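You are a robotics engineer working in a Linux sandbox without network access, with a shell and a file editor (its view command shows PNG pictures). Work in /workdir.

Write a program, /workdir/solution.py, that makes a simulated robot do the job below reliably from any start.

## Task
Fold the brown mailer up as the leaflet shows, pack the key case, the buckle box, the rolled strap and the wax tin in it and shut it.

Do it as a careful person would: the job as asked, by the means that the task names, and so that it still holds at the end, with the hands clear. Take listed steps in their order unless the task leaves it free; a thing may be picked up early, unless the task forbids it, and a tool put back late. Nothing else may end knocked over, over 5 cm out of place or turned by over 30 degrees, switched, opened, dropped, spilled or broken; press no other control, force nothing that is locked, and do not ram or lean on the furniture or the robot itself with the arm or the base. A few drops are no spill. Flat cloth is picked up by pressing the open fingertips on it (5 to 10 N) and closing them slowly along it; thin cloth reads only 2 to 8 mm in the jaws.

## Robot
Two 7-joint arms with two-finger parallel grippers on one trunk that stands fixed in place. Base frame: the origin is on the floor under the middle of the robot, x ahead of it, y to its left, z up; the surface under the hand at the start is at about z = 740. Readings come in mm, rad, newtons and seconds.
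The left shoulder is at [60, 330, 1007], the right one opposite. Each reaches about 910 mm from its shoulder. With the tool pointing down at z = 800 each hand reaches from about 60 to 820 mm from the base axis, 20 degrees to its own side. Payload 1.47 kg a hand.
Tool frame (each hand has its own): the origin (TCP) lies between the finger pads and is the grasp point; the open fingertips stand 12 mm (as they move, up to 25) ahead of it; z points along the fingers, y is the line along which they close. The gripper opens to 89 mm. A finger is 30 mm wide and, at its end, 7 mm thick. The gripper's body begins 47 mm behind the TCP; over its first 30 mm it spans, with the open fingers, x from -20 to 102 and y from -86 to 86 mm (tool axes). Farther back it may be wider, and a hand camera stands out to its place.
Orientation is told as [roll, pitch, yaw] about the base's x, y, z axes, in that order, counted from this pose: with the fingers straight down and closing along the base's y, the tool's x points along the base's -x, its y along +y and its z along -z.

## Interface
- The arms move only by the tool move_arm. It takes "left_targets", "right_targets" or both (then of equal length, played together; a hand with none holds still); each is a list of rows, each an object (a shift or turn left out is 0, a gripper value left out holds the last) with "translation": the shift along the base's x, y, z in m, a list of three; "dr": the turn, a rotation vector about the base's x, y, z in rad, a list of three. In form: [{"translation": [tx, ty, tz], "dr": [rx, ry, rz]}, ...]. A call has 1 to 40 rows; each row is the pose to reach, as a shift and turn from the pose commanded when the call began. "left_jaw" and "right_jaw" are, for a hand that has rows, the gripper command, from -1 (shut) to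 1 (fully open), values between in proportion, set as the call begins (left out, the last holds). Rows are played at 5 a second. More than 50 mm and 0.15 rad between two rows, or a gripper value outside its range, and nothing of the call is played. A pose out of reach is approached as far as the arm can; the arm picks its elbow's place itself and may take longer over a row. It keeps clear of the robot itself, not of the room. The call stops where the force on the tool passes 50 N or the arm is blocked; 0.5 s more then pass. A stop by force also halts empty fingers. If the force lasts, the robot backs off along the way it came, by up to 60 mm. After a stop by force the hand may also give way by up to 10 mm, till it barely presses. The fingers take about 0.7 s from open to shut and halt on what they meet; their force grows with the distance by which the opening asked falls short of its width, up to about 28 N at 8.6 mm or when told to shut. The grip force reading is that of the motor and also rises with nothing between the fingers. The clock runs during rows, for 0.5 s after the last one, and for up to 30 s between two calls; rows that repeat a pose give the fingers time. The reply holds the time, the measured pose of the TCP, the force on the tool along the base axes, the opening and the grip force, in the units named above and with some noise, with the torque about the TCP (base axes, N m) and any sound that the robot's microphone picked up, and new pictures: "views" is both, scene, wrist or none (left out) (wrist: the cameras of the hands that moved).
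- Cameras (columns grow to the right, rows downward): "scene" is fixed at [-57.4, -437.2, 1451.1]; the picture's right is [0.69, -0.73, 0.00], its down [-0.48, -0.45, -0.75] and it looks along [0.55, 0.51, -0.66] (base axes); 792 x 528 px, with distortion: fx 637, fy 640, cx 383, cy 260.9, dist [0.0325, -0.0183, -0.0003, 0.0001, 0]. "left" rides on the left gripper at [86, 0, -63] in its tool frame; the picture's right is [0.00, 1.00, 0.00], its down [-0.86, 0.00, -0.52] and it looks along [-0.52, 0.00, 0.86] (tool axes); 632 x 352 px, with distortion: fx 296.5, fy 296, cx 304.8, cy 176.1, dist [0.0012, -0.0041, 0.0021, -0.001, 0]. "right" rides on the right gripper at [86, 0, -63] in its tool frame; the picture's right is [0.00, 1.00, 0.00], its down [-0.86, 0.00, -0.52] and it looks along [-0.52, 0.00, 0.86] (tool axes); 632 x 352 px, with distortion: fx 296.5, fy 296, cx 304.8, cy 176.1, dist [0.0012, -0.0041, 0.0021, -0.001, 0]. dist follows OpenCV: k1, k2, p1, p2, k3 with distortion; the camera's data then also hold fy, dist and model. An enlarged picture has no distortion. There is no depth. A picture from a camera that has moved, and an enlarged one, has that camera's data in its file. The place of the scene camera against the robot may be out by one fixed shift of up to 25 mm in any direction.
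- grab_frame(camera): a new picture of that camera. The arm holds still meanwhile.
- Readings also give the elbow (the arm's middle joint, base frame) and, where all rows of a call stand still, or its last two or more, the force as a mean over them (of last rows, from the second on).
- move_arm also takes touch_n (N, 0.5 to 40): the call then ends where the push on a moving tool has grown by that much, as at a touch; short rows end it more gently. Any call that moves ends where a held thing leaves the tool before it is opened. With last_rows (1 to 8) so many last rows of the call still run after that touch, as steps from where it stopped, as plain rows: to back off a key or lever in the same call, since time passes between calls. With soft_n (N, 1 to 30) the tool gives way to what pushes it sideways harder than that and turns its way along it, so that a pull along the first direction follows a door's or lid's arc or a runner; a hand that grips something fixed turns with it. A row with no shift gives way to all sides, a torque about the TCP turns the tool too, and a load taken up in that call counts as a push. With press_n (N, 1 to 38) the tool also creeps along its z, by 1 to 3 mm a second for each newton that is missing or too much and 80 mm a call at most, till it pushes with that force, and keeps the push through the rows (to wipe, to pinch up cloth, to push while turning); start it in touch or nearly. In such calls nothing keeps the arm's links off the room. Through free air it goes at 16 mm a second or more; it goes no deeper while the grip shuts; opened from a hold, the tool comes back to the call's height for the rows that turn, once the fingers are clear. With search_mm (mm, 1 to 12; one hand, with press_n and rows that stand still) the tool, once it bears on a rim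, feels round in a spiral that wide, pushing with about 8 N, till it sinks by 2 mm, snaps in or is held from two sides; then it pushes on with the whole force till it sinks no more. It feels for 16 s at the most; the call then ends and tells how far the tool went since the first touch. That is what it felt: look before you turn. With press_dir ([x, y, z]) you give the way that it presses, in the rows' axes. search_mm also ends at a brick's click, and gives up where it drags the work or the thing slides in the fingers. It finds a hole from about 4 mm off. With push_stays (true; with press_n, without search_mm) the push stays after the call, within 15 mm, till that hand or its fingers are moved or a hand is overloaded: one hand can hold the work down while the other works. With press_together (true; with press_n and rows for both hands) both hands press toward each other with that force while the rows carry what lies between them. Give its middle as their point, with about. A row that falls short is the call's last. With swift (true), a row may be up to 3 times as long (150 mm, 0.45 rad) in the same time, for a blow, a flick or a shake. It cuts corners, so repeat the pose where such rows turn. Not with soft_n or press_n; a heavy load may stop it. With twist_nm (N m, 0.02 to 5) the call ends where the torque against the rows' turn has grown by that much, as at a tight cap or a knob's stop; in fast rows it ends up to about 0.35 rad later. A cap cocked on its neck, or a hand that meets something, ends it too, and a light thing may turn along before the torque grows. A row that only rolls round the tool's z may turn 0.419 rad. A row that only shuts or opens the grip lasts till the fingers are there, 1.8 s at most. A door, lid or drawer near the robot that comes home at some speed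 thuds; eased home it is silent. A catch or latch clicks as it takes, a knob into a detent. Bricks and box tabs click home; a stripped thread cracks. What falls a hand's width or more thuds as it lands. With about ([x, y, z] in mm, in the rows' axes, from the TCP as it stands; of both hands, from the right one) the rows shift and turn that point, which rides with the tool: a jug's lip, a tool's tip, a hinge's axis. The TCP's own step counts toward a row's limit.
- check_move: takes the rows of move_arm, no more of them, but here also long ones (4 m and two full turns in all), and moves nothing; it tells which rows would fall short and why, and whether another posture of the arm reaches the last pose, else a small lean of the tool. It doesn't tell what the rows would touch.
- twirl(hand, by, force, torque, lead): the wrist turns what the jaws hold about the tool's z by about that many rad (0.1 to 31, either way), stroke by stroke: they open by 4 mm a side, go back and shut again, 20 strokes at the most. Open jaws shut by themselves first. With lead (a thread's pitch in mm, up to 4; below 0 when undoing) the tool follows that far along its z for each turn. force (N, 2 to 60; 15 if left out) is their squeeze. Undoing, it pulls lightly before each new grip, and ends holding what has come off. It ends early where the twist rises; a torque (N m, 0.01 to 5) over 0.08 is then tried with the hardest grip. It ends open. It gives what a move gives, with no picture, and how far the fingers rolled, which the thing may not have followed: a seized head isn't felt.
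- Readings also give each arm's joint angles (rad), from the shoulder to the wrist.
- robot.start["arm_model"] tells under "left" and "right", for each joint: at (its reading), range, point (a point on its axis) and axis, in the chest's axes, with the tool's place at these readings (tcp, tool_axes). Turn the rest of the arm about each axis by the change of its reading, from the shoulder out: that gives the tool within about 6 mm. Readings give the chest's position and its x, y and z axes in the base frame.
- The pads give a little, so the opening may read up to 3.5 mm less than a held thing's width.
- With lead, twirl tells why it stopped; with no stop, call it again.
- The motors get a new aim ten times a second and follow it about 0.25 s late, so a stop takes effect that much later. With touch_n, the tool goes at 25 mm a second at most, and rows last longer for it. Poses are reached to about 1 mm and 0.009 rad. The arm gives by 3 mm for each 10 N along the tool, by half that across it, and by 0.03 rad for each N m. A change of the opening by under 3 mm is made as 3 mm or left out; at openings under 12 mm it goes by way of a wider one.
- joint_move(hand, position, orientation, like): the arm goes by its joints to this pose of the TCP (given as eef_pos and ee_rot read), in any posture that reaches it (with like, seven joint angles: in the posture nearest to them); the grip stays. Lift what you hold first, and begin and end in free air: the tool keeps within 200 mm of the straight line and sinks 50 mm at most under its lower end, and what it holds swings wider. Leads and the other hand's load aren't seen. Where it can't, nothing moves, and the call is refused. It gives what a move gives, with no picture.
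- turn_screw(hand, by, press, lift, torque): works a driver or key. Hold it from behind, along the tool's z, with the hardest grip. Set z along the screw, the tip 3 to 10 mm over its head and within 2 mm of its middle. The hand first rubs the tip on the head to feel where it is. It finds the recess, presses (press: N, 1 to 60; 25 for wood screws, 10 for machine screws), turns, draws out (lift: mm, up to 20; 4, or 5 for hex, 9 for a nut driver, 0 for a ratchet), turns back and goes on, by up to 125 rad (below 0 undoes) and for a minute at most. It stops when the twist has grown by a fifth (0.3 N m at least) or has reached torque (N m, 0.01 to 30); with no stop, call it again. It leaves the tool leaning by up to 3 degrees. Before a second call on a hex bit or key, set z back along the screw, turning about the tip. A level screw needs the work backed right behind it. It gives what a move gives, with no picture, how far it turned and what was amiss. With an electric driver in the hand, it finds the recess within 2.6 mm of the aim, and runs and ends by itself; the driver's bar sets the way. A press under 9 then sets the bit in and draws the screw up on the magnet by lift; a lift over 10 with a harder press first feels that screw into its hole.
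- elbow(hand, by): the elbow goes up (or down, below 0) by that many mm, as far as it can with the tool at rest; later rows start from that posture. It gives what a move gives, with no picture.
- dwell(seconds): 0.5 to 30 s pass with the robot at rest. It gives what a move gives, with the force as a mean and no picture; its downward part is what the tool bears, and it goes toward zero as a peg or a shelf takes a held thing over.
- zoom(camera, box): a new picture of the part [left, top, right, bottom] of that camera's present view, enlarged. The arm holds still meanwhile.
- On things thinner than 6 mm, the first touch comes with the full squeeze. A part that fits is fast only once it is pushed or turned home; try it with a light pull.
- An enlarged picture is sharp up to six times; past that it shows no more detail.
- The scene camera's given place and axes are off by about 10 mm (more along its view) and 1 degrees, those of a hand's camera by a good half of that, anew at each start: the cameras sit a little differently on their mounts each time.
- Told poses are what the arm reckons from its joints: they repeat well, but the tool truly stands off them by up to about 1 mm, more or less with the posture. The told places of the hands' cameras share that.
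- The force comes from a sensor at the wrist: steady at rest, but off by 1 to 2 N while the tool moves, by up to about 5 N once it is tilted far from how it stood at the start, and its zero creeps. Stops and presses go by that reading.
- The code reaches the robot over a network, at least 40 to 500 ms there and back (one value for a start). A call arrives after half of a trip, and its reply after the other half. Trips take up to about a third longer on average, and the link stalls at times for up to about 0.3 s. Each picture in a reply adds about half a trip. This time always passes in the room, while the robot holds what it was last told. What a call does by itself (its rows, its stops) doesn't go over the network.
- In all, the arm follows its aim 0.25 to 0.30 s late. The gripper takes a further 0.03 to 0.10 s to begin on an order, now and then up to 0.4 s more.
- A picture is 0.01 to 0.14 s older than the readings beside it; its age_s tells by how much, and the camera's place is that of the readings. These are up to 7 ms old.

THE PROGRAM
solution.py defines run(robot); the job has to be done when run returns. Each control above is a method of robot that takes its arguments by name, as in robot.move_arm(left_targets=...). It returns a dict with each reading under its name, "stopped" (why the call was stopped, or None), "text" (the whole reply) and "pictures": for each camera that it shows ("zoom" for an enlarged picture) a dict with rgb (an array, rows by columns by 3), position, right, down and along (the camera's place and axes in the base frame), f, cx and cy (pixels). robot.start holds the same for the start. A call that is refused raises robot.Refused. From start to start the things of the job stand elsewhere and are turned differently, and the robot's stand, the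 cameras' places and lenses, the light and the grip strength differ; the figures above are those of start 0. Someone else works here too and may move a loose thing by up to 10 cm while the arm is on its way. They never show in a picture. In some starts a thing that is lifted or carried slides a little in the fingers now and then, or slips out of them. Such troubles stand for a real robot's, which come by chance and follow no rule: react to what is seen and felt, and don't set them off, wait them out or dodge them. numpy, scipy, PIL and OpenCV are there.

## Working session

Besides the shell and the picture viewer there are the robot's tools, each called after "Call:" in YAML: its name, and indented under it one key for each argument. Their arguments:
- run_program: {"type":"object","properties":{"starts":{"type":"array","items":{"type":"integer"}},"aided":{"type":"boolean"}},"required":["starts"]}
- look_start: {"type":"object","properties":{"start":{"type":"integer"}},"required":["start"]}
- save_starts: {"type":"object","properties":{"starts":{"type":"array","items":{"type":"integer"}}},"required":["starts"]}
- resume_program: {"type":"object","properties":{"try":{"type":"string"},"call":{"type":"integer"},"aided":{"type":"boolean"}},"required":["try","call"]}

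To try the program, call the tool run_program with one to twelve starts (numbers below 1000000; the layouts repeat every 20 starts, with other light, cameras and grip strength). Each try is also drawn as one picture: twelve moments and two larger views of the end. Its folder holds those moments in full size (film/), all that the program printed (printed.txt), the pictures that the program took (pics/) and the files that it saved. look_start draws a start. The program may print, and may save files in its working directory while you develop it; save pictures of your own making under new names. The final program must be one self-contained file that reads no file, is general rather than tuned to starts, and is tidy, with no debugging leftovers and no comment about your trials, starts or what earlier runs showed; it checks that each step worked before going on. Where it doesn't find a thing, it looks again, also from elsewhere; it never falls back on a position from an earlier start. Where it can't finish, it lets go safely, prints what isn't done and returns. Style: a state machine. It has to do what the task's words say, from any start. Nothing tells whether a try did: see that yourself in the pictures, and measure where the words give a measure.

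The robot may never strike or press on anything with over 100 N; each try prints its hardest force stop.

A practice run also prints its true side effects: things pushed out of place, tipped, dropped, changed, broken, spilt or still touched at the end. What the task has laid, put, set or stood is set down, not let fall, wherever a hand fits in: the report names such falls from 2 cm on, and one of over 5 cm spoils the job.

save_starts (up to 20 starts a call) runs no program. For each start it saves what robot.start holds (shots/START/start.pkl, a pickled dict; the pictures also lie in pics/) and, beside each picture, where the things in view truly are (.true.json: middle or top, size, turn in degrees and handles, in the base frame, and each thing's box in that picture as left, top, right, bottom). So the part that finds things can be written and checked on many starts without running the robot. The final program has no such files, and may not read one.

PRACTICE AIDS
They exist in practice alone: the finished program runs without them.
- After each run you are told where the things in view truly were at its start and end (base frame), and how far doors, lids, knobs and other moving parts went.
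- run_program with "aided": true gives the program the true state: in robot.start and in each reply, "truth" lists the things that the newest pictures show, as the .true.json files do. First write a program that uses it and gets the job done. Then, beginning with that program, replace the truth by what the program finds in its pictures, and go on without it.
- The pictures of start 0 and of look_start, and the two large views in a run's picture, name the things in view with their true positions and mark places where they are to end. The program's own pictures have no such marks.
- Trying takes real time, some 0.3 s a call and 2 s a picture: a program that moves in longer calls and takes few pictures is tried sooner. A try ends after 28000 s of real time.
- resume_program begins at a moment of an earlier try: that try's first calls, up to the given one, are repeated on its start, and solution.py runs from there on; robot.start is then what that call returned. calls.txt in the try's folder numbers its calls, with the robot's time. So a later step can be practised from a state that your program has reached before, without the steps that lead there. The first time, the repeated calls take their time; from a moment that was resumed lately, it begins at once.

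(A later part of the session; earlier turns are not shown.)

```bash
cd /workdir && cat src/e_job.py
```

```text
# ---------------------------------------------------------------- the job


class Job:
    """A state machine: the first state whose aim is not met is the one that runs.

    Each state looks before it touches anything. If the mailer is not as the last state should have left it, or
    something does not feel right, the hands withdraw, the mailer is measured anew and the states take it from there.
    """

    TRIES = 5

    def __init__(self, robot):
        self.robot, self.arms = robot, Arms(robot)
        self.mounts = {name: np.zeros(6) for name in HAND.values()}
        self.mailer = self.room = None
        self.places = {}  # the place chosen for each station
        self.unseen = {}  # the former angle of each crease that was folded since the last look
        self.goods, self.packed, self.held = {}, set(), None
        self.look_at = vec(470, -210)  # where the search for the goods begins
        self.checked = set()

    def states(self):
        """name: (what it does, whether its aim is met)"""
        def over(least, *creases):
            return self.mailer is not None and all(self.mailer.angles[name] > least for name in creases)

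        def at(station):
            place = self.places.get(id(station))
            return place is not None and (abs(self.mailer.place - place) < (25, 25, 5)).all()

        formed, winged = self.arms.clicks >= 4, over(80, "left wing", "right wing") and over(30, "lid")
        states = {
            "survey the table": (self.survey, self.room is not None),
            "place the blank": (self.drag, at(FOR_WALLS) or over(6, "back")),
            "raise the back wall": (self.back_wall, over(60, "back")),
            "raise the front wall": (self.front_wall, over(75, "front")),
            "place it for the sides": (partial(self.shift, FOR_SIDES), at(FOR_SIDES) or formed)}
        for side, name in HAND.items():
            ears = name + " front ear", name + " back ear"
            states[f"fold the {name} ears in"] = partial(self.ears, side), over(60, *ears)
        for side, name in HAND.items():
            states[f"lift the {name} side"] = partial(self.lift_side, side), over(9, name + " outer")
        for (side, name), tabs in zip(HAND.items(), (2, 4)):
            states[f"roll the {name} side in"] = partial(self.roll_side, side), self.arms.clicks >= tabs
            if side == LEFT:
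                states["tip the lid back"] = self.tip_lid, not over(2, "lid") or "goods" in self.checked
        states["place it for packing"] = partial(self.shift, FOR_LID), at(FOR_LID) or winged
        for name in GOODS:
            states[f"pack the {name}"] = partial(self.pack, name), name in self.packed
        states.update({
            "check the goods": (self.check_goods, "goods" in self.checked),
            "fold the wings in": (self.wings, winged),
            "fold the tuck": (self.crease_tuck, over(35, "tuck")),
            "shut the lid": (self.shut, over(85, "lid") and "lid" in self.checked),
            "check the box": (self.check_box, "box" in self.checked)})
        return states

    def undone(self):
        return [name for name, (_, met) in self.states().items() if not met]

    def run(self):
        tries, lost = Counter(), False
        while (undone := self.undone()) and max(tries.values(), default=0) < self.TRIES:
            state = "recover" if lost else undone[0]
            try:
                (self.recover if lost else self.states()[state][0])()
                tries[state] += state in self.undone()
                lost = False
            except (Trouble, self.robot.Refused) as trouble:
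                print(f"{state}: {trouble}")
                tries[state] += 1
                lost = True
        if undone:
            self.withdraw()
            print("Not done: " + ", ".join(undone))

    # ------------------------------------------------------------ looking

    def view(self, name):
        picture = self.robot.grab_frame(camera=name)["pictures"][name]
        view = View(name, picture, self.mounts.get(name, np.zeros(6)))
        for side in (side for side in HAND if HAND[side] == name):
            own = self.arms.base_pose(side)(finger_corners(self.arms.opening(side)))
            view.kind[view.cover(map(view.outline, own)) > 0] = 0  # the fingers mirror the table's green
        if self.room is not None:
            view.kind[(view.kind > 0) & ~self.room.behind(view)] = 0  # other things are brown, too
        if "wax tin" in self.packed:
            tin = self.mailer.frame(rims(GOODS["wax tin"]) * 1.4 + vec(*GOODS["wax tin"].spot[:2], 0))
            view.kind[(view.kind < 0) & (view.cover([view.outline(tin)]) > 0)] = 0  # it is as green as the table
        return view

    def views(self):
        return [self.view(name) for name in self.mounts]

    def adopt(self, mailer):
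        self.mailer = mailer
        self.arms.reframe(mailer.frame)

    def expect(self, angles):
        """Notes how creases should now stand; the next look checks it."""
        self.unseen = {**{name: self.mailer.angles[name] for name in angles}, **self.unseen}
        self.mailer = self.mailer.changed(angles)

    def look(self, views):
        """Measures the mailer, and checks that it has the place and shape expected."""
        mailer, unsure = fit(self.mailer, views)
        if unsure > 2 or mailer.misfit(views) > 0.04 or np.linalg.norm(mailer.frame.p - self.mailer.frame.p) > 20:
            raise Trouble("the mailer is not as expected")
        for name, former in self.unseen.items():
            if mailer.changed({name: former}).overlap(views) > mailer.overlap(views) + 300:
                raise Trouble(f"the {name} crease did not fold")
        self.unseen = {}
        self.adopt(mailer)

    def look_from(self, side, pose):
        self.arms.swing_to(side, pose, pose)
        self.arms.dwell(0.5)
        return self.view(HAND[side])

    def step_aside(self):
        """Takes the hands up and out to their sides, unless they are high up there already."""
        aims = {side: aim for side, aim in self.arms.aim.items() if aim.p[2] < 260 or side * aim.p[1] < 130}
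        if aims:
            self.arms.move({side: [above(aim), aside(side, aim)] for side, aim in aims.items()})

    def overview(self):
        """What the hands see from their posts."""
        self.step_aside()
        return [self.look_from(side, post(side)) for side in HAND]

    def survey(self):
        """Finds the blank, sets the hands' cameras true on its outline and maps the free table."""
        scene = [self.view("scene")]
        middle = find_blank(scene + self.views()).frame(vec(60, 0, 0))
        self.arms.reframe(level_pose(np.clip(middle[0], 440, 520), np.clip(middle[1], 150, 240), TABLE, 15))
        views = [self.look_from(side, post(side)) for side in HAND]
        for side in HAND:
            views.append(self.look_from(side, viewing(np.zeros(3), lean(side * Y, 12), X, 400)))
            views.append(self.look_from(side, viewing(np.zeros(3), lean(side * Y, 8), -side * Y, 440)))
            self.arms.swing_to(side, post(side), post(side))
        mounts = dict(self.mounts)
        mailer, unsure = fit(find_blank(views[:2]), views, mounts, (14, 12, 5, 2))
        if unsure > 2 or mailer.misfit(views) > 0.04:
            raise Trouble("the blank was not found")
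        self.mounts, self.room = mounts, Room(views, mailer)
        self.adopt(mailer)

    def measure(self):
        """Measures the mailer's place and shape anew, from both posts."""
        views = self.overview()
        mailer = max((search(self.mailer.moved(self.mailer.place + (x, y, 0)), views, 16)
                      for x, y in ((0, 0), (70, 0), (-70, 0), (0, 70), (0, -70))), key=lambda m: m.overlap(views))
        for _ in range(2):
            for name in PANELS:
                if name in self.unseen:
                    now = mailer.angles[name]
                    mailer = max((mailer.changed({name: angle}) for angle in (now, *np.arange(-20, 96, 4))),
                                 key=lambda m: m.overlap(views) + 60 * (m.angles[name] == now))
            mailer = search(mailer, views, 4)
        mailer, unsure = fit(mailer, views)
        if unsure > 2 or mailer.misfit(views) > 0.08:
            raise Trouble("the mailer was not found")
        self.unseen = {}
        self.adopt(mailer)

    def withdraw(self):
        """Lets go and draws both hands back and up."""
        arms = self.arms
        arms.move({side: arms.pose(side) for side in HAND}, step=5, hold=1)
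        if self.held:
            self.set_down(arms.aim[RIGHT].p[2] - 20)
        for side in HAND:
            if 1.5 < arms.opening(side) < 25:
                arms.open(side, arms.opening(side) + 12)
        back = {side: aim - aim.R[:, 2] * 45 for side, aim in arms.aim.items() if aim.p[2] < 260}
        if back:
            arms.move(back, step=15)
            arms.move({side: above(pose, 180) for side, pose in back.items()})

    def recover(self):
        if self.mailer is not None:
            self.withdraw()
            self.measure()

    def approach(self, goals, jaws):
        """Looks from afar, takes the hands round the outside to above their goals, looks again and lowers them."""
        arms, views = self.arms, self.overview()
        self.look(views)
        for side, goal in goals.items():
            arms.swing_to(side, aside(side, goal), goal)
        arms.move({side: above(goal) for side, goal in goals.items()}, jaws, hold=1)
        self.look(views + self.views())
        arms.move(goals)

    # ------------------------------------------------------------ moving the mailer

    def goal_frame(self, station):
        """Chooses the mailer's place at a station, and gives the way there in its present frame."""
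        place = self.places[id(station)] = self.room.choose(self.mailer.place, station)
        goal = self.mailer.frame.inverse() @ self.mailer.moved(place).frame
        return place, [Pose().towards(goal, part) for part in sweep(0, 1, 0.1)]

    def drag(self):
        """Slides the flat blank along with a fingertip in each of two opposite notches."""
        arms = self.arms
        self.approach({side: in_notch(side, 8, 15) for side in HAND}, {LEFT: 0, RIGHT: 0})
        place, way = self.goal_frame(FOR_WALLS)
        arms.move({side: in_notch(side, 8, 5) for side in HAND}, hold=2)
        for side in HAND:
            arms.gauge(side, in_notch(side, 8, 0))
        pushing = {side: in_notch(side, 0.5, -0.8) for side in HAND}  # brushing the table, so as not to ride up
        arms.move(pushing, step=4, hold=1)
        arms.move({side: [frame @ pose for frame in way] for side, pose in pushing.items()}, step=15, hold=1)
        self.adopt(self.mailer.moved(place))
        arms.move({side: [in_notch(side, 6, 2), in_notch(side, 6, 60)] for side in HAND}, step=20)

    def shift(self, station):
        """Slides the mailer along by its front wall."""
        arms, grip = self.arms, fingers(vec(-64.5, 30, 30), lean(-X, 1), -Y)
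        self.approach({RIGHT: grip + Z * 55}, {RIGHT: 34})
        place, way = self.goal_frame(station)
        arms.move({RIGHT: grip}, step=15, hold=1)
        arms.grip([RIGHT], 1.5, 5)
        arms.move({RIGHT: [frame @ grip for frame in way]}, step=10, hold=1)
        self.adopt(self.mailer.moved(place))
        arms.open(RIGHT, 24)
        arms.move({RIGHT: grip + Z * 70})

    # ------------------------------------------------------------ folding

    def pry(self, side, pose, inward, along, squeeze, resistance, last, ease):
        """Lifts a flat panel by the friction of a finger that is pressed against its edge.

        `pose`, `inward` and `along` give, for each angle, the finger's pose, the way it presses and the way it goes.
        """
        arms, off, extra, done = self.arms, pose(0) - inward(0) * 8, 0, 0

        def wanted(angle):
            return squeeze * np.interp(angle, [18, 40], [1, ease])

        def pushing(angle, down=0):
            force = (wanted(angle) + extra) * inward(angle) + resistance * min(angle / 15, 1) * along(angle)
            return arms.bearing(side, pose(angle) + sunk, force - Z * down)

        def felt(angle):
            return (free - arms.force(side)) @ inward(angle)

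        arms.move({side: [off + Z * 10, off + Z * 2]}, step=8, hold=3)
        free = arms.force(side)
        arms.move({side: off - Z * 2}, step=1, hold=3)
        sunk = Z * (arms.pose(side).p[2] - off.p[2])  # where the table really is
        arms.move({side: [off.towards(pose(0), 0.3) + sunk - Z, pushing(0, 2.5), pushing(0, 1)]}, step=4, hold=3)
        for _ in range(4):
            if abs(squeeze - felt(0)) < 0.1 * squeeze:
                break
            extra += np.clip(1.3 * (squeeze - felt(0)), -4, 5)
            arms.move({side: pushing(0, 1)}, step=4, hold=3)
        for stop in sorted({3, 7, 13, 22, 33, last}):
            arms.move({side: [pushing(angle) for angle in sweep(done, stop, 1 if stop < 10 else 2)]}, hold=3)
            if felt(stop) < 1.2:
                raise Trouble("the finger slipped off the edge")
            extra, done = extra + np.clip(wanted(stop) - felt(stop), -2, 3), stop
        arms.dwell(3)

    def back_wall(self):
        """Pries the lid and the back wall up, then bends the wall past upright so that it stays."""
        arms, edge = self.arms, folded("lid", self.mailer.angles)(vec(235, 0, 0))
        angle = np.degrees(np.arctan2(edge[2], edge[0] - 64))
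        floor, flap = standing(-35, 0, vec(-1, -0.3, 0), 25, vec(0.3, 1, 0)), standing(-15, -198, -Y, 15, X)
        start = at_wing_edge(0, 180) + Z * 10 if angle < 3 else behind_lid(angle, 190)
        self.approach({LEFT: start, RIGHT: floor + Z * 14}, {LEFT: PRY_OPENING, RIGHT: 0})
        arms.press(RIGHT, floor, vec(2, 0, -28))
        self.expect({"back": 74, "lid": 6})
        if angle < 3:
            self.pry(LEFT, at_wing_edge, lambda a: -vec(cos(a), 0.3, sin(a)), lambda a: vec(-sin(a), 0, cos(a)),
                     8, 1.5, 33, 0.8)
            angle = 8
            arms.move({LEFT: [at_wing_edge(a, np.interp(a, [8, 16, 30], [182, 172, 170])) for a in sweep(33, angle, 3)]
                       + [behind_lid(angle, 190)]}, hold=1)
        arms.move({LEFT: behind_lid(angle, 172)}, step=6, hold=1)
        arms.move({LEFT: [behind_lid(a) for a in sweep(angle, 106, 3)]}, hold=10)
        arms.move({LEFT: [behind_lid(a) for a in sweep(106, 38, 6)]})
        arms.move({RIGHT: [floor, floor + Z * 20, floor + vec(-20, -198, 20), flap + Z * 20]}, step=30)
        arms.press(RIGHT, flap, -Z * 28)
        arms.move({LEFT: [behind_lid(a) for a in sweep(38, 138, 3.2)]}, hold=1)
        arms.dwell(5)
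        arms.move({LEFT: [behind_lid(a) for a in sweep(138, 60, 6)]}, hold=1)
        arms.move({LEFT: [behind_lid(60), behind_lid(60) + vec(0, 130, 30)], RIGHT: [flap, flap + Z * 60]})

    def front_wall(self):
        """Pries the front wall up, pushes it upright and then presses it far over so that it stays."""
< truncated lines 294-443 >
...r: pose for other, pose in found.items() if pose})
            if found[name]:
                return
        raise Trouble(f"the {name} is not to be seen")

    def leeway(self, name, pose):
        """The room to grip a thing: from its sides to the other goods, and from the hand's bulk to the mailer."""
        gaps = []
        for other in self.goods.keys() - self.packed - {name}:
            x, y, _ = abs((pose.inverse() @ self.goods[other])(footprint(GOODS[other]))).T
            gaps += list(y[x < 19] - GOODS[name].width / 2)
        bulk = (self.mailer.frame.inverse() @ pose)([(-100, 0, 0), (-50, 0, 0), (0, 40, 0), (0, -40, 0)])[:, :2]
        for middle, half in (((0, 0), (66, 104)), ((75, 0), (35, 165))):  # round the box, and round its lid
            gaps += list(np.linalg.norm(np.maximum(abs(bulk - middle) - half, 0), axis=1) - 14)
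        return min(gaps)

    def facing(self, name, pose):
        """Of the poses that a thing looks the same in, the one that leaves the hand most room and suits the wrist."""
        easy, circular = easy_yaw(pose.p), GOODS[name].length == GOODS[name].width
        yaws = pose.yaw + np.arange(-360, 361, 15 if circular else 180)

        def merit(yaw):
            to_turn = abs(easy + (135 if circular else 60) - yaw)  # roughly, on the way into the box
            return min(23, self.leeway(name, level_pose(*pose.p, yaw))) - to_turn / 100

        return level_pose(*pose.p, max(yaws[abs(yaws - easy) < 155], key=merit))

    def make_room(self, name, pose):
        """Draws a thing, with the fingertips on its top, to the nearest spot where the hand has room to grip it."""
        arms, on_table = self.arms, pose.p[2] < BOARD - 1

        def merit(shift):
            free = self.room.around(pose.p + shift) - 25 if on_table else 23
            return min(23, free, self.leeway(name, self.facing(name, pose + shift))) - np.linalg.norm(shift) / 15

        shift = max((far * vec(cos(a), sin(a), 0) for far in range(10, 170 if on_table else 50, 10)
                     for a in range(0, 360, 30)), key=merit) @ arms.frame.R
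        x, y, z = arms.frame.inverse()(pose.p + Z * GOODS[name].rims[-1][0])
        tilt = np.interp(np.linalg.norm(pose.p[:2] - SHOULDER), [380, 560], [0, 20])  # upright near the shoulder
        top = standing(x + 0.3 * tilt, y, -X, tilt, Y) + Z * (z - CARD)
        arms.swing_to(RIGHT, top + Z * 110, top)
        arms.move({RIGHT: top + Z * 45}, {RIGHT: 0}, hold=1)
        arms.move({RIGHT: top - Z * 4}, step=2, touch_n=4)
        pressed = arms.aim[RIGHT] - Z * 3
        arms.move({RIGHT: [pressed, pressed + shift]}, step=5, hold=2)
        arms.move({RIGHT: [pressed + shift + Z * height for height in (6, 110)]}, step=20)

    def take(self, name, pose):
        """Looks closely at a thing and grips it. Returns its pose, or None if it is not there or is hemmed in."""
        arms, good, views = self.arms, GOODS[name], []

        def hand(height):
            return arms.frame.inverse() @ pose @ on_good(good) + Z * height

        arms.swing_to(RIGHT, hand(130), hand(0))
        for height in (90, 32):
            arms.move({RIGHT: hand(height)}, {RIGHT: good.width + 20}, hold=2)
            views.append(self.view("right"))
            pose, share = place_good(good, views, pose)
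            if share < 0.7 or (gap := self.leeway(name, pose)) < 16:
                return None
        arms.move({RIGHT: hand(28)}, {RIGHT: good.width + 2 * np.clip(gap - 15, 3.5, 10)}, hold=1)
        arms.move({RIGHT: hand(0)}, step=5, hold=1, touch_n=6)
        if arms.pose(RIGHT).p[2] > hand(6.5).p[2]:
            del self.goods[name]
            raise Trouble(f"the fingers found no room round the {name}")
        arms.grip([RIGHT], good.width - 4, good.width + 3)
        self.held = name
        return pose

    def pick(self, name):
        """Grips a thing across its width, once the hand has room for that. Returns where it lay."""
        for attempt in range(5):
            if attempt:
                self.find_goods(name)
            pose = self.facing(name, self.goods[name])
            if self.leeway(name, pose) < 18:
                self.make_room(name, pose)
            elif pose := self.take(name, pose):
                return pose
        raise Trouble(f"the {name} could not be gripped")

    def carry(self, way, step):
        self.arms.move({RIGHT: way}, step=step, hold=2, carrying=True)
        name = self.held
        if self.arms.opening(RIGHT) < GOODS[name].width - 4 or "held thing left" in (self.arms.last["stopped"] or ""):
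            self.held = None
            del self.goods[name]
            self.look_at = self.arms.base_pose(RIGHT).p[:2]
            raise Trouble(f"the {name} slipped out")

    def set_down(self, depth, shove=0):
        """Lowers what is held until it touches, by `depth` at the most, slides it along X and lets go of it."""
        arms = self.arms
        arms.move({RIGHT: arms.aim[RIGHT] - Z * depth}, step=max(1.5, depth / 30), touch_n=3, carrying=True)
        rest = arms.pose(RIGHT) + vec(shove, 0, 0.5)
        if shove:
            arms.move({RIGHT: [rest - X * shove, rest]}, step=2, hold=1)
        arms.move({RIGHT: rest}, {RIGHT: max(arms.opening(RIGHT), GOODS[self.held].width) + 5}, hold=3)
        self.held = None
        arms.move({RIGHT: [rest + Z * 25, rest + Z * 90]}, step=15)

    def bring(self, name):
        """Takes a thing into the box, allowing for how far it has slid in the fingers."""
        arms, good, grip = self.arms, GOODS[name], on_good(GOODS[name])
        lay, (x, y, yaw) = arms.frame.inverse() @ self.pick(name), good.spot
        self.carry([level_pose(*lay.p[:2], 40, lay.yaw) @ grip], 10)
        easy = easy_yaw(arms.frame(lay.p)) - arms.frame.yaw
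        start = vec(min(lay.p[0], -90), lay.p[1], 70, easy + (lay.yaw - easy + 180) % 360 - 180)  # clear of the lid
        self.carry([level_pose(*place) @ grip for place in np.linspace(start, (-90, -200, 80, yaw), 5)], 25)
        self.look(self.views())
        self.carry([level_pose(x, y, 84, yaw) @ grip], 25)
        held, share = fit_good(good, [self.view("right")], arms.base_pose(RIGHT) @ grip.inverse(), (4, 0, 4, 0))
        slide = (arms.frame.inverse()(held.p) - vec(x, y, 84)) * (share > 0.5)
        self.carry([level_pose(*(vec(x, y, height) - slide), yaw) @ grip for height in (84, CARD + 10)], 25)
        self.set_down(16, good.end[0] - x)
        self.goods[name] = arms.frame @ level_pose(good.end[0], y, CARD, yaw)

    def pack(self, name):
        arms, good = self.arms, GOODS[name]
        self.step_aside()
        arms.swing_to(LEFT, post(LEFT), post(LEFT))
        if name not in self.goods:
            self.find_goods(name)
        if (abs(arms.frame.inverse()(self.goods[name].p)[:2]) > (64, 100)).any():  # unless it has fallen in
            self.bring(name)
        self.packed.add(name)
        if good.end[1] != good.spot[1]:
            self.push(name)

    def push(self, name):
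        """Pushes a thing towards its side of the box."""
        arms, good, high = self.arms, GOODS[name], vec(-30, 0, 130)
        end, way = good.end[1], np.sign(good.end[1])
        start = partial(beside_good, good, arms.frame.inverse()(self.goods[name].p)[1] - way * 6)
        arms.move({RIGHT: [Pose(high, arms.aim[RIGHT].R), Pose(high, start(0).R), start(32)]}, {RIGHT: 16}, hold=1)
        arms.move({RIGHT: start(6)}, step=4, touch_n=5)
        if arms.pose(RIGHT).p[2] > start(12).p[2]:
            raise Trouble(f"the fingers found no room beside the {name}")
        arms.move({RIGHT: beside_good(good, end, 6)}, step=4, hold=2)
        arms.move({RIGHT: [beside_good(good, end - way * 5, height) for height in (6, 100)]}, step=25)
        self.goods[name] = arms.frame @ level_pose(*good.end, CARD, 0)

    def check_goods(self):
        """Looks into the box: each thing must be seen on its floor."""
        arms = self.arms
        high, over = vec(-30, 0, 135), fingers(vec(-12, 12, 125), Z, Y)
        arms.move({RIGHT: [Pose(high, arms.aim[RIGHT].R), Pose(high, over.R), over]}, {RIGHT: 0}, hold=2)
        view = self.view("right")
        for name, good in GOODS.items():
            if fit_good(good, [view], self.goods[name], (8, 8, 0, 4))[1] < 0.3:
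                self.packed.remove(name)
                del self.goods[name]
        if len(self.packed) == len(GOODS):
            self.checked.add("goods")

    # ------------------------------------------------------------ shutting

    def wings(self):
        """Folds both wings, steers them into the box and presses the lid down far enough to keep them there."""
        arms, off = self.arms, -100 * sin(self.mailer.angles["lid"]) * X
        self.approach({side: on_wing(side, 0, 0, 15, 50) + off for side in HAND}, {LEFT: 40, RIGHT: 40})
        arms.move({side: on_wing(side, 0, 0, 15) + off for side in HAND}, step=20, hold=1)
        arms.move({side: on_wing(side, 0, 0, 15) for side in HAND}, step=5, hold=1)
        arms.grip(HAND, 1.5, 5)
        self.expect({"lid": 51, "left wing": 88, "right wing": 88})
        down = 3 * Z  # keeps the box on the table, or the goods would creep forwards
        arms.move({side: [on_wing(side, a, 0, 15) - down * min(1, a / 10) for a in sweep(0, 100, 5)]
                   for side in HAND}, hold=2)
        for side in HAND:
            arms.open(side, 12)
            arms.move({side: on_wing(side, 100)}, hold=1)
            arms.grip([side], 1.5, 5)
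        arms.move({side: [on_wing(side, 100, a) - down * min(1.3, a / 6) for a in sweep(0, 45, 3)]
                   for side in HAND}, hold=2)
        arms.move({side: [on_wing(side, a, 45) - Z for a in sweep(100, 91, 3)] for side in HAND}, hold=1)
        for side in HAND:
            clear = on_wing(side, 90, 45, 2, 28)
            arms.move({side: on_wing(side, 91, 45)}, {side: 14}, hold=3)
            arms.move({side: [clear, clear + side * Y * 70, fingers(vec(-10, side * 190, 170), Z, X)]}, step=15, hold=1)
            if side == LEFT:
                over = on_lid(42, 95, 30, 35)
                arms.move({LEFT: [over + vec(0, 130, 20), over, on_lid(42, 95, 30, 5)]}, {LEFT: 0}, step=20)
                arms.move({LEFT: [on_lid(a, 95, 30) for a in (43, 45)]}, step=3, hold=2)
        arms.move({LEFT: [on_lid(a, 67 / sin(a), 30) for a in sweep(45, 72, 1.5)]}, hold=5)
        arms.move({LEFT: [on_lid(a, 67 / sin(a), 30) for a in sweep(72, 42, 3)] + [on_lid(42, 100, 30, 35)]}, hold=2)

    def brace(self, right):
        """Sets the left hand against the back of the box, while the right one goes to a pose beside it."""
        arms = self.arms
        if np.linalg.norm(arms.aim[LEFT].p - behind_box().p) > 10:
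            arms.move({LEFT: Pose(behind_box(30).p + Z * 120, arms.aim[LEFT].R)}, {LEFT: 56})
            arms.swing_to(LEFT, behind_box(25) + Z * 110, behind_box())
            arms.swing_to(RIGHT, *right)
            self.look(self.views())
            arms.move({LEFT: [behind_box(12) + Z * 60, behind_box(12)]}, step=20, hold=1)
            arms.move({LEFT: behind_box(-3)}, step=3, hold=2)
            self.adopt(self.mailer.moved((*self.mailer.frame(-3 * X)[:2], self.mailer.place[2])))
        else:
            arms.swing_to(RIGHT, *right)
            self.look(self.views())

    def braced(self, force):
        return self.arms.bearing(LEFT, behind_box(), -X * force)

    def crease_tuck(self):
        """Pinches the tuck and twists it over, pushing it towards the lid so that the lid stays where it is."""
        arms, lid = self.arms, 46

        def pinch(angle, force):
            return arms.bearing(RIGHT, on_tuck(lid, angle), force * vec(sin(lid), 0, -cos(lid)))

        self.brace((on_tuck(lid, 0, 130), on_tuck(lid, 45)))
        arms.move({RIGHT: [on_tuck(lid, 0, 45), on_tuck(lid, 0)]}, {RIGHT: 50}, step=15, hold=1)
        arms.grip([RIGHT], 1.5, 5)
        self.expect({"tuck": 52})
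        arms.move({RIGHT: pinch(0, 6), LEFT: self.braced(6 * sin(lid))}, step=2, hold=3)
        arms.move({RIGHT: [pinch(a, 6) for a in sweep(0, 96, 3)]}, hold=3)
        arms.dwell(3)
        back = [(a, np.interp(a, [52, 75], [0, 6])) for a in sweep(96, 52, 4)]
        arms.move({RIGHT: [pinch(a, force) for a, force in back],
                   LEFT: [self.braced(force * sin(lid)) for _, force in back]}, hold=2)
        arms.move({RIGHT: on_tuck(lid, 52)}, {RIGHT: 24}, hold=4)
        arms.move({RIGHT: [on_tuck(lid, 52, 45), on_tuck(lid, 52, 130)]}, step=20)
        self.mailer = self.mailer.changed({"lid": lid})

    def shut(self):
        """Bends the tuck under, steers it in behind the front wall and presses the lid home."""
        arms = self.arms
        keys = np.array([(44, 50, 44, 0), (52, 66, 43, 1), (55, 85, 41, 3), (56, 112, 38, 4.5), (63, 112, 36, 4.5),
                         (71, 104, 33, 4), (75, 101, 29, 4)])  # lid, tuck, radius of the fingertip on the tuck, force
        first = astride_tuck(*keys[0, :3])
        self.brace((first + vec(0, -150, 60), astride_tuck(58, 90, 40)))
        arms.move({RIGHT: [first + Z * 40, first + Z * 5]}, {RIGHT: 54}, step=25)
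        self.expect({"lid": 90, "tuck": 89})
        for start, end in zip(keys, keys[1:]):
            way = [start + (end - start) * part for part in sweep(0, 1, 3 / (abs(end - start) @ (2, 1, 0, 0)))]
            arms.move({RIGHT: [arms.bearing(RIGHT, astride_tuck(lid, tuck, radius),
                                            force * lid_panel("tuck", lid, tuck).R[:, 2])
                               for lid, tuck, radius, force in way],
                       LEFT: [self.braced(max(0, -force * cos(lid + tuck) - 2)) for lid, tuck, _, force in way]},
                      hold=2)
        last = lid_panel("lid", keys[-1, 0]).inverse() @ astride_tuck(*keys[-1, :3])
        rear = last(vec(0, -27 * np.sign(last.R[0, 1]), tip_reach(54)))
        way = [fingers(lid_panel("lid", lid)(rear), lean(X, tilt), -Y, 54, X)
               for lid, tilt in ((75, 0), (76, 10), (83, 8))]
        arms.move({LEFT: [behind_box(10), behind_box(10) + Z * 90, behind_box(10) + vec(-60, 240, 120)]}, step=25)
        arms.move({RIGHT: way}, step=3, hold=2)
        arms.move({RIGHT: way[-1] + Z * 60}, step=8)
        arms.move({RIGHT: [on_lid(68, 108, -20, 25), on_lid(68, 108, -20, 3)]}, {RIGHT: 0}, step=20)
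        arms.move({RIGHT: [on_lid(a, 108, -20) for a in (*sweep(68, 86, 2), *sweep(86, 93, 0.5))]}, hold=4)
        if (gap := arms.pose(RIGHT).p[2] - on_lid(90, 108, -20).p[2]) > 2:
            raise Trouble(f"the lid stays {gap:.0f} mm open")
        arms.move({RIGHT: [on_lid(90, 108, -20, gap) for gap in (10, 80)]}, step=15)
        self.checked.add("lid")

    def check_box(self):
        """Stands back, gives the lid time to spring open if it will, and measures it."""
        self.withdraw()
        self.arms.dwell(5)
        self.measure()
        if self.mailer.angles["lid"] > 85:
            self.checked.add("box")
```

```bash
cd /workdir && cat src/d_poses.py src/b_arms.py
```

```text
# ---------------------------------------------------------------- where the hands go
# Tool poses in the mailer's frame. `angle` is that of the crease being folded.

PRY_OPENING = 60


def lowest(pose):
    """The height of the lowest corner of the closed fingertips."""
    return pose([(a * x, b * y, tip_reach(0) - z) for a in (1, -1) for b in (1, -1)
                 for x, y, z in ((15.5, 7, 0), (8.5, 13, 8))])[:, 2].min()


def standing(x, y, towards, tilt, camera):
    """Closed fingers that stand on the flat card."""
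    pose = fingers(vec(x, y, 0), lean(towards, tilt), camera)
    return pose + Z * (CARD - lowest(pose))


def touching(panel, point, back, camera):
    """Closed fingers whose tips touch the outside of a panel at a point of the blank."""
    pose = fingers(panel(point), back, camera)
    across = pose.R[:, :2]
    return pose - across @ (vec(15.5, 8) * np.tanh(3 * panel.R[:, 2] @ across))


def above(pose, height=130):
    return pose + Z * max(0, height - pose.p[2])


def aside(side, pose):
    """Where a hand that is turned like `pose` is well clear of the mailer."""
    return Pose((-30, side * 270, above(pose).p[2] + 40), pose.R)


def post(side):
    """From where a hand's camera sees the whole mailer."""
    return viewing(vec(20, 0, 20), lean(vec(-0.15, side, 0), 40), side * Y, 440)


def in_notch(side, gap, height):
    """Closed fingers in one of two opposite notches of the flat blank."""
    return fingers(vec(side * (80.5 + gap), side * (166.5 + gap), height), Z, X)


def on_floor(side):
    return standing(-3, side * 50, side * Y, 20, side * Y)


def at_wing_edge(angle, radius=171, under=0, tilt=6):
    """One finger at the far edge of the left wing, which lifts the lid and the back wall, or `under` mm past it."""
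    slant = turn(Z, np.degrees(np.arctan(0.355 * max(cos(angle), 0))))
    point = vec(64 + radius * cos(angle) + 1.5 * sin(angle), 116, 1.5 + radius * sin(angle) - 1.5 * cos(angle))
    back = turn(X, -np.interp(angle, [20, 70], [0, 15])) @ lean(slant @ X, tilt)
    return fingers(point - back * under, back, slant @ Y, PRY_OPENING, slant @ X)


def behind_lid(angle, radius=170):
    """The same finger wedged under the wing's edge."""
    return at_wing_edge(angle, radius, np.interp(angle, [1, 8.5, 20, 100], [0, 22, 22, 16]),
                        np.interp(angle, [10, 40, 90, 150], [22, 15, 6, 14]))


def at_front_edge(angle, radius=62, under=0, tilt=7):
    """One finger at the free edge of the front wall, or `under` mm past it."""
    wall = vec(-cos(angle), 0, sin(angle))
    point = vec(-64, 62, 1.5) + wall * radius - 1.5 * vec(sin(angle), 0, cos(angle))
    back = turn(X, np.interp(angle, [30, 90], [0, 10])) @ lean(-X, tilt)
    return fingers(point - (back if angle < 90 + tilt else wall) * under, back, -Y, PRY_OPENING, -X)


def on_front_wall(angle):
    return touching(folded("front", {"front": angle}), vec(-117, 62, 0), turn(X, 10) @ lean(-X, 20), -Y)


def on_ear(side, wall, wall_angle, angle, radius=42, gap=0):
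    ear, back = f"{HAND[side]} {wall} ear", wall == "back"
    panel = folded(ear, {wall: wall_angle, ear: angle})
    out = turn(Z, side * back * np.interp(angle, [40, 130], [0, 32])) @ (side * Y)
    point = vec(76 if back else -82, side * (100 + radius), -gap)
    pose = touching(panel, point, lean(out, 33), out)
    pose.p[2] = fingers(panel(point), lean(out, 33), out).p[2]
    return pose + Z * max(0, 7 - lowest(pose))


def over_ear(side, wall, angle, gap=0):
    """Closed fingers on the upper edge of an ear that is folded in; pressing it down draws its wall upright."""
    ear, way = f"{HAND[side]} {wall} ear", 1 if wall == "back" else -1
    point = folded(ear, {wall: angle, ear: 84})(vec(way * (117.5 + gap), side * 142.5, 1.5))
    return fingers(point, lean(-X, 18), side * Y) + Z * (2.5 if wall == "back" else 4)


def astride_front(side):
    """Fingers that pinch the front wall, right down to the floor."""
    return fingers(vec(-64.3, side * 57, 4.5), turn(Y, -5) @ lean(-side * Y, 6), -side * Y)


def at_side_edge(side, angle):
    """Closed fingers at the front edge of a side flap."""
    return fingers(vec(-75.5, side * (103 + 102 * cos(angle)), 102 * sin(angle)), Z, X)


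def across_side(side, out, height, tilt=0, opening=0, finger=None, pitch=17):
    """Fingers that close across a side wall."""
    return fingers(vec(-30, side * out, height), turn(X, -side * tilt) @ lean(-X, pitch), X, opening, finger)


def under_side(side, angle, radius=113):
    return across_side(side, 107 + radius * cos(angle) + 9 * sin(angle), 1.5 + radius * sin(angle) - 9 * cos(angle),
                       35, 0, -side * Y, np.interp(angle, [20, 70], [0, 17]))


def rolling(side, angle, opening, tilt, outer=86):
    """Open fingers, the inner one on the inner wall, which has been rolled over by `angle`."""
    name, half = HAND[side], (angle + 90 - outer) / 2
    panel = folded(name + " inner", {name + " outer": outer, name + " top": half, name + " inner": half})
    R, normal = across_side(side, 0, 0, tilt).R, panel.R[:, 2]
    inward = R[:, 1] * np.sign(R[:, 1] @ (-side * Y))
    point = panel(vec(0, side * 219, -15.5 * abs(R[:, 0] @ normal) - max(0, 7 * inward @ normal)))
    return across_side(side, side * point[1], point[2], tilt, opening, -side * Y)


def astride_side(side, height, opening, tilt):
    """Open fingers, the outer one against an upright side wall and the inner one's tip at `height`."""
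    return across_side(side, 106 + 0.08 * tilt, height - opening * sin(tilt), tilt, opening, side * Y)


def on_side_wall(side):
    return fingers(vec(-35, side * 99.5, 68.5), lean(-X, 10), side * Y)


def before_lid(angle):
    """Closed fingers at the inside of the upright lid."""
    return fingers(lid_panel("lid", angle)(vec(272, -50, CARD + 7)), lean(-X, 35), -Y)


def easy_yaw(point):
    """The yaw at which a thing that lies at this point is gripped with the wrist in the middle of its range."""
    return np.degrees(np.arctan2(*(point[:2] - SHOULDER)[::-1])) - 172


def on_good(good):
    """The grip on a thing, in its own frame; it leans away from the lid the more, the nearer the thing goes to it."""
    pitch = np.interp(good.spot[0], [-10, 27], [0, 17])
    return fingers(vec(0, 0, good.grip + 15.5 * sin(pitch)), lean(-X, pitch), -X, good.width)


def beside_good(good, y, height):
    """Fingers that push a thing along the box's floor, when its middle is at `y`."""
    pitch = np.interp(good.end[0], [-15, 15], [0, 12])
    y -= np.sign(good.end[1]) * (good.width / 2 + 15.5)
    return fingers(vec(good.end[0], y, height + 15 * sin(pitch)), lean(-X, pitch), Y, 16)


def lid_panel(name, lid, angle=0):
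    return folded(name, {name: angle, "back": 89.6, "lid": lid})


def on_wing(side, angle, lid=0, tilt=2, out=0):
    back = X * cos(tilt) + side * Y * sin(tilt)
    wing = lid_panel(HAND[side] + " wing", lid, angle)
    return wing @ fingers(vec(213, side * 125, 1.5) + back * out, back, -side * Y)


def on_lid(angle, radius, y, gap=0):
    back = lean(X, np.interp(angle, [45, 70], [15, 0]))
    return touching(lid_panel("lid", angle), vec(127 + radius, y, -gap), back, -Y)


def behind_box(gap=0):
    return fingers(vec(80.5 + gap, -25, 42), turn(X, -33) @ lean(X, 12), X, 56)


def on_tuck(lid, angle, out=0):
    """Fingers that pinch the tuck from its right end."""
    return lid_panel("tuck", lid, angle) @ fingers(vec(293, -62 - out, 1.5), -Y, -X)


def astride_tuck(lid, angle, radius, opening=54):
    """Open fingers astride the tuck's crease: one tip on the tuck at `radius`, the other on the lid."""
    extra = CARD / 2 * np.tan(np.radians(angle / 2))
    along = np.sqrt(opening ** 2 - ((radius + extra) * sin(angle)) ** 2) - (radius + extra) * cos(angle) - extra
    front = lid_panel("tuck", lid, angle)(vec(252 + radius, -25, 0))
    rear = lid_panel("lid", lid)(vec(252 - along, -25, 0))
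    return fingers((front + rear) / 2, np.cross(rear - front, Y), -Y, opening)


# Where the mailer is worked on: the place wished for (x, y, yaw), how readily it yields below and above that, the
# points that sweep the table on the way there, those that need free room there and those that must be over the table.
Station = namedtuple("Station", "place below above sweeps needs on_table")


def station(place, below, above, panels, hands, on_table):
    sweeps = np.vstack([RIMS[name][0] for name in PANELS if any(word in name for word in panels)])
    hands, on_table = (np.array([(x, y, 0) for x, y in points], float) for points in (hands, on_table))
    return Station(vec(*place), vec(*below), vec(*above), sweeps, np.vstack([sweeps, hands]), on_table)


FOR_WALLS = station((440, 205, 18), (6, 14, 2), (20, 12, 2), PANELS, [(265, 130), (250, 160)], [(-130, 45), (-130, 80)])
FOR_SIDES = station((470, 210, 18), (8, 10, 1.5), (6, 10, 1.2), ("floor", "outer", "inner"),
                    both_sides([(-50, 255), (-10, 255), (-100, 195), (-100, 215)]), both_sides([(-85, 205)]))
FOR_LID = station((500, 150, 22), (8, 6, 1), (6, 6, 1), ("floor",), both_sides([(210, 60)]), both_sides([(-64, 103)]))

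# ---------------------------------------------------------------- the arms


class Trouble(Exception):
    """A step did not work."""


class ArmModel:
    """One arm's kinematics, used to ask for a posture with the elbow upright."""

    def __init__(self, start, side):
        model = start["arm_model"][HAND[side]]
        chest = Pose(start["chest position"], np.array(start["chest axes"], float).T)
        self.at, self.range = np.array(model["at"]), np.array(model["range"])
        self.range[3, 0] = 0.3  # never quite stretched
        self.points, self.axes = chest(model["point"]), np.array(model["axis"]) @ chest.R.T
        self.axes /= np.linalg.norm(self.axes, axis=1)[:, None]
        self.tool = chest @ Pose(model["tcp"], Rotation.from_matrix(np.array(model["tool_axes"]).T).as_matrix())

    def forward(self, joints):
        """The tool's pose and its Jacobian (lengths in units of 300 mm)."""
        moved, points, axes = Pose(), [], []
        turns = Rotation.from_rotvec(self.axes * (joints - self.at)[:, None]).as_matrix()
        for point, axis, R in zip(self.points, self.axes, turns):
            points.append(moved(point))
            axes.append(moved.R @ axis)
            moved = moved @ Pose(point - R @ point, R)
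        tool = moved @ self.tool
        return tool, np.hstack([np.cross(axes, tool.p - np.array(points)) / 300, axes]).T

    @staticmethod
    def strain(joints):
        """How far each joint is from where it leaves the arm most freedom."""
        return joints * vec(0, 0, 0.7, 0, 0.3, 0, 0) + 2 * np.eye(7)[6] * (joints[6] - np.clip(joints[6], -2.2, 2.2))

    def solve(self, goal, joints, relax=0):
        """The joints that reach `goal`, after `relax` steps of easing the posture, and by how much they miss it."""
        for count in range(relax + 8):
            tool, J = self.forward(joints)
            error = np.append((goal.p - tool.p) / 300, Rotation.from_matrix(goal.R @ tool.R.T).as_rotvec())
            inverse = J.T @ np.linalg.inv(J @ J.T + 1e-4 * np.eye(6))
            change = inverse @ error - (count < relax) * 0.6 * (np.eye(7) - inverse @ J) @ self.strain(joints)
            joints = np.clip(joints + change * min(1, 0.4 / (np.abs(change).max() + 1e-9)),
                             self.range[:, 0] + 0.05, self.range[:, 1] - 0.05)
        return joints, 300 * np.linalg.norm(error)

    def posture(self, pose, then):
        """Joints for `pose` from which a straight move to `then` ends in an easy posture."""
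        found = [self.solve(then, vec(0.6, 0.1, 0, 1.6, 0, 1.3, roll), 50) for roll in (-2.5, 0, 2.5)]
        joints = min(found, key=lambda f: f[1] + np.abs(self.strain(f[0])).sum())[0]
        for part in sweep(0, 1, 0.125):
            joints = self.solve(then.towards(pose, part), joints)[0]
        return joints


class Arms:
    """Moves the hands. Poses and forces are told in `frame`, which follows the mailer."""

    ROWS = 40
    MOST_LAG = 24  # an arm that yields much more than this counts as blocked
    JOINT_GIVE = vec(0.9, 0.85, 1.45, 1.3, 0.5, 1.5, 4) / 1000  # rad per N m

    def __init__(self, robot):
        self.robot = robot
        self.last = robot.start
        self.frame = Pose()
        self.clicks = 0
        self.rise = dict.fromkeys(HAND, 0.0)  # how much higher each tool stands than it is told to
        self.aim = {side: self.pose(side) for side in HAND}
        self.model = {side: ArmModel(robot.start, side) for side in HAND}

    def note(self, reply):
        self.last = reply
        self.clicks += str(reply.get("heard")).count("click")

    def reframe(self, frame):
        self.aim = {side: frame.inverse() @ self.frame @ pose for side, pose in self.aim.items()}
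        self.frame = frame

    def read(self, side, name):
        return self.last[f"{HAND[side]}_{name}"]

    def base_pose(self, side):
        R = Rotation.from_euler("xyz", self.read(side, "ee_rot")).as_matrix()
        return Pose(self.read(side, "eef_pos"), R @ TOOL_DOWN) + Z * self.rise[side]

    def pose(self, side):
        return self.frame.inverse() @ self.base_pose(side)

    def force(self, side):
        return np.array(self.last.get(f"{HAND[side]}_mean force", self.read(side, "force"))) @ self.frame.R

    def opening(self, side):
        return self.read(side, "gripper_width")

    def settle(self, side):
        """Takes the measured pose for the commanded one; right where the hand bears no load."""
        self.aim[side] = self.pose(side)

    def bearing(self, side, pose, force):
        """The pose to command so that the yielding arm stands at `pose` with its fingertips exerting `force`."""
        along = pose.R[:, 2]
        J = self.model[side].forward(np.array(self.read(side, "joint angles")))[1]
        J = np.vstack([0.3 * self.frame.R.T @ J[:3], self.frame.R.T @ J[3:]])
        give = J @ (self.JOINT_GIVE * (J.T @ np.append(force, np.cross(0.024 * along, force))))
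        shift = 1000 * give[:3] + 0.14 * force + 0.16 * along * (along @ force)
        return Pose(pose.p + shift, Rotation.from_rotvec(give[3:]).as_matrix() @ pose.R)

    def gauge(self, side, pose):
        """Lowers the fingertips until they touch, as they should at `pose`, and takes the tool's height from that."""
        self.move({side: pose - Z * 6}, step=1, touch_n=4)
        if self.last["stopped"]:
            self.rise[side] += pose.p[2] - self.pose(side).p[2]
            self.settle(side)
        else:
            self.move({side: pose + Z * 2})

    def press(self, side, pose, force):
        """Sets the fingertips down at `pose` from just above it and makes them exert `force`."""
        self.move({side: [pose + Z * 12, pose + Z * 3]}, hold=1)
        force = force * min(1, self.MOST_LAG / (np.linalg.norm(self.bearing(side, pose, force).p - pose.p) + 1e-9))
        free = self.force(side)
        self.move({side: self.bearing(side, pose, 0.8 * force)}, step=5, hold=1)
        self.move({side: self.bearing(side, self.aim[side], force + self.force(side) - free)}, step=5, hold=1)
        if (free - self.force(side)) @ force < 0.4 * force @ force:
            raise Trouble(f"the {HAND[side]} hand found nothing to press on")

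    def grip(self, sides, thinnest, thickest):
        """Shuts the fingers and checks what is between them."""
        self.move({side: self.aim[side] for side in sides}, dict.fromkeys(sides, 0), hold=3)
        for side in sides:
            if not thinnest < self.opening(side) < thickest:
                raise Trouble(f"the {HAND[side]} hand holds {self.opening(side):.1f} mm")

    def open(self, side, opening):
        self.move({side: self.aim[side]}, {side: opening}, hold=2)

    def dwell(self, seconds):
        self.note(self.robot.dwell(seconds=seconds))

    def swing_to(self, side, pose, then):
        """Goes to a pose in free air by the joints, in a posture fit for working at `then`."""
        pose, then = self.frame @ pose - Z * self.rise[side], self.frame @ then
        self.note(self.robot.joint_move(
            hand=HAND[side], position=pose.p.tolist(), like=self.model[side].posture(pose, then).tolist(),
            orientation=Rotation.from_matrix(pose.R @ TOOL_DOWN).as_euler("xyz").tolist()))
        self.settle(side)

    def move(self, ways, jaws=None, step=40.0, hold=0, carrying=False, **options):
        """Plays `ways` (side: a pose, or a list of poses) with rows of at most `step` mm and `hold` rows at rest."""
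        ways = {side: way if isinstance(way, list) else [way] for side, way in ways.items()}
        rows = {side: [] for side in ways}
        at = {side: self.aim[side] for side in ways}
        legs = max(map(len, ways.values()))
        for leg in range(legs):
            goal = {side: way[min(leg, len(way) - 1)] for side, way in ways.items()}
            need = [max(np.linalg.norm(goal[side].p - at[side].p) / step,
                        Rotation.from_matrix(goal[side].R @ at[side].R.T).magnitude() / 0.14) for side in ways]
            count = max(1, int(np.ceil(max(need) - 1e-6)))
            pause = int(count > 1 and step > 20 and leg + 1 < legs)  # lets the lagging arm reach a corner
            for side in ways:
                rows[side] += [at[side].towards(goal[side], (row + 1) / count) for row in range(count)]
                rows[side] += [goal[side]] * pause
            at = goal
        for side in ways:
            rows[side] += [at[side]] * hold
        first, count = 0, len(rows[side])
        while first < count:
            aims = dict(self.aim)
            self.play({side: way[first:first + self.ROWS] for side, way in rows.items()}, jaws or {}, options)
            stopped = self.last["stopped"]
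            if stopped and "held thing left" in stopped and not carrying:
                # Card that brushed both fingers was taken for a load: take up the rows and the pushes again.
                first += int(re.search(r"row (\d+)", stopped).group(1)) - 1
                for side in HAND:
                    way = rows.get(side, [aims[side]] * count)
                    rows[side] = [self.aim[side].towards(way[first], part / 4) for part in (1, 2, 3)] + way[first:]
                first, count = 0, len(rows[side])
            elif stopped:
                break
            else:
                first += self.ROWS

    def play(self, rows, jaws, options):
        call = dict(options)
        for side, way in rows.items():
            start = self.aim[side]
            call[HAND[side] + "_targets"] = [
                {"translation": (self.frame.R @ (pose.p - start.p) / 1000).tolist(),
                 "dr": (self.frame.R @ Rotation.from_matrix(pose.R @ start.R.T).as_rotvec()).tolist()} for pose in way]
            if side in jaws:
                call[HAND[side] + "_jaw"] = float(np.clip(jaws[side] / 44.5 - 1, -1, 1))
        self.note(self.robot.move_arm(**call))
        for side, way in rows.items():
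            self.aim[side] = way[-1]
            short = f"{HAND[side]} hand out of reach" in self.last["text"]
            if short and np.linalg.norm(self.pose(side).p - way[-1].p) > 2:
                self.settle(side)
        if self.last["stopped"]:
            for side in HAND:
                self.settle(side)
```

Call:
resume_program:
  try: "091_start152"
  call: 257
  aided: true

```text
start 152: the program ran to its end; ended at 792 s after 108 calls; force stops 0; side effects: none; picture: runs/097_start152/film.png
truly, at the start (base frame, mm): brown mailer middle [392.0, 213.0, 741.0], turned -108.0 degrees; key case middle [374.0, -121.0, 758.0], turned -13.0 degrees; brown mailer inside top [395.0, 212.0, 743.0], turned -108.0 degrees; buckle box middle [351.0, -210.0, 759.0], turned -13.0 degrees; rolled strap middle [446.0, -231.0, 759.0], turned -13.0 degrees; wax tin middle [472.0, -143.0, 758.0], turned -13.0 degrees; brown mailer back wall middle [483.0, 184.0, 741.0], turned to -0.0 degrees (shut 90.0, open 0.0); brown mailer right back ear middle [442.0, 62.0, 741.0], turned to 0.0 degrees (shut 90.0, open 0.0); spares board middle [404.0, -181.0, 744.0], turned -13.0 degrees; brown mailer right outer wall middle [351.0, 85.0, 741.0], turned to 0.0 degrees (shut 90.0, open 0.0); brown mailer right lid wing middle [538.0, 45.0, 741.0], turned to 0.0 degrees (shut 90.0, open 0.0); brown mailer lid middle [572.0, 156.0, 741.0], turned to 0.0 degrees (shut 90.0, open 0.0); brown mailer right wall top middle [340.0, 51.0, 741.0], turned to 0.0 degrees (shut 90.0, open 0.0); brown mailer right inner wall middle [330.0, 19.0, 741.0], turned to 0.0 degrees (shut 90.0, open 0.0); brown mailer right front ear middle [263.0, 119.0, 741.0],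 turned to -0.0 degrees (shut 90.0, open 0.0); brown mailer front wall middle [301.0, 242.0, 741.0], turned to 0.0 degrees (shut 90.0, open 0.0)
truly, at the end (base frame, mm): brown mailer middle [473.0, 212.0, 741.0], turned -71.0 degrees; key case middle [374.0, -121.0, 758.0], turned -13.0 degrees; brown mailer inside top [477.0, 213.0, 743.0], turned -71.0 degrees; buckle box middle [351.0, -210.0, 759.0], turned -13.0 degrees; rolled strap middle [446.0, -231.0, 759.0], turned -13.0 degrees; wax tin middle [472.0, -143.0, 758.0], turned -13.0 degrees; brown mailer left wall top middle [441.0, 307.0, 804.0], turned to 92.5 degrees (shut 90.0, open 0.0); brown mailer left lid wing middle [502.0, 343.0, 868.0], turned to 1.0 degrees (shut 90.0, open 0.0); brown mailer lid middle [539.0, 234.0, 867.0], turned to -3.3 degrees (shut 90.0, open 0.0); brown mailer left inner wall middle [443.0, 303.0, 773.0], turned to 86.9 degrees (shut 90.0, open 0.0); brown mailer left outer wall middle [440.0, 310.0, 773.0], turned to 89.6 degrees (shut 90.0, open 0.0); brown mailer right wall top middle [505.0, 117.0, 805.0], turned to 89.7 degrees (shut 90.0, open 0.0); brown mailer left front ear middle [408.0, 295.0, 772.0], turned to 89.6 degrees (shut 90.0, open 0.0); brown mailer left back ear middle [475.0, 318.0, 772.0], turned to 89.6 degrees (shut 90.0, open 0.0); brown mailer right lid wing middle [576.0, 124.0, 868.0], turned to 0.0 degrees (shut 90.0, open 0.0); brown mailer front wall middle [412.0, 191.0, 773.0], turned to 89.2 degrees (shut 90.0, open 0.0)
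truly, parts that move: brown mailer back wall turns from 90 (shut) to 0 (open) degrees: -0 at the start, -0 to 89.2 on the way, 89.2 at the end; brown mailer right back ear turns from 90 (shut) to 0 (open) degrees: 0 at the start, 0 to 89.9 on the way, 89.6 at the end; brown mailer right outer wall turns from 90 (shut) to 0 (open) degrees: 0 at the start, 0 to 90.4 on the way, 89.6 at the end; brown mailer right lid wing turns from 90 (shut) to 0 (open) degrees: 0 at the start, 0 to 0 on the way, 0 at the end; brown mailer lid turns from 90 (shut) to 0 (open) degrees: 0 at the start, -18.1 to 10.8 on the way, -3.3 at the end; brown mailer right wall top turns from 90 (shut) to 0 (open) degrees: 0 at the start, 0 to 99.1 on the way, 89.7 at the end; brown mailer right inner wall turns from 90 (shut) to 0 (open) degrees: 0 at the start, 0 to 109.8 on the way, 90.7 at the end; brown mailer right front ear turns from 90 (shut) to 0 (open) degrees: -0 at the start, -0 to 90 on the way, 89.6 at the end
end place it for packing call 365 t 792 shorts [] rise {1: 0.2, -1: 0.4}
```

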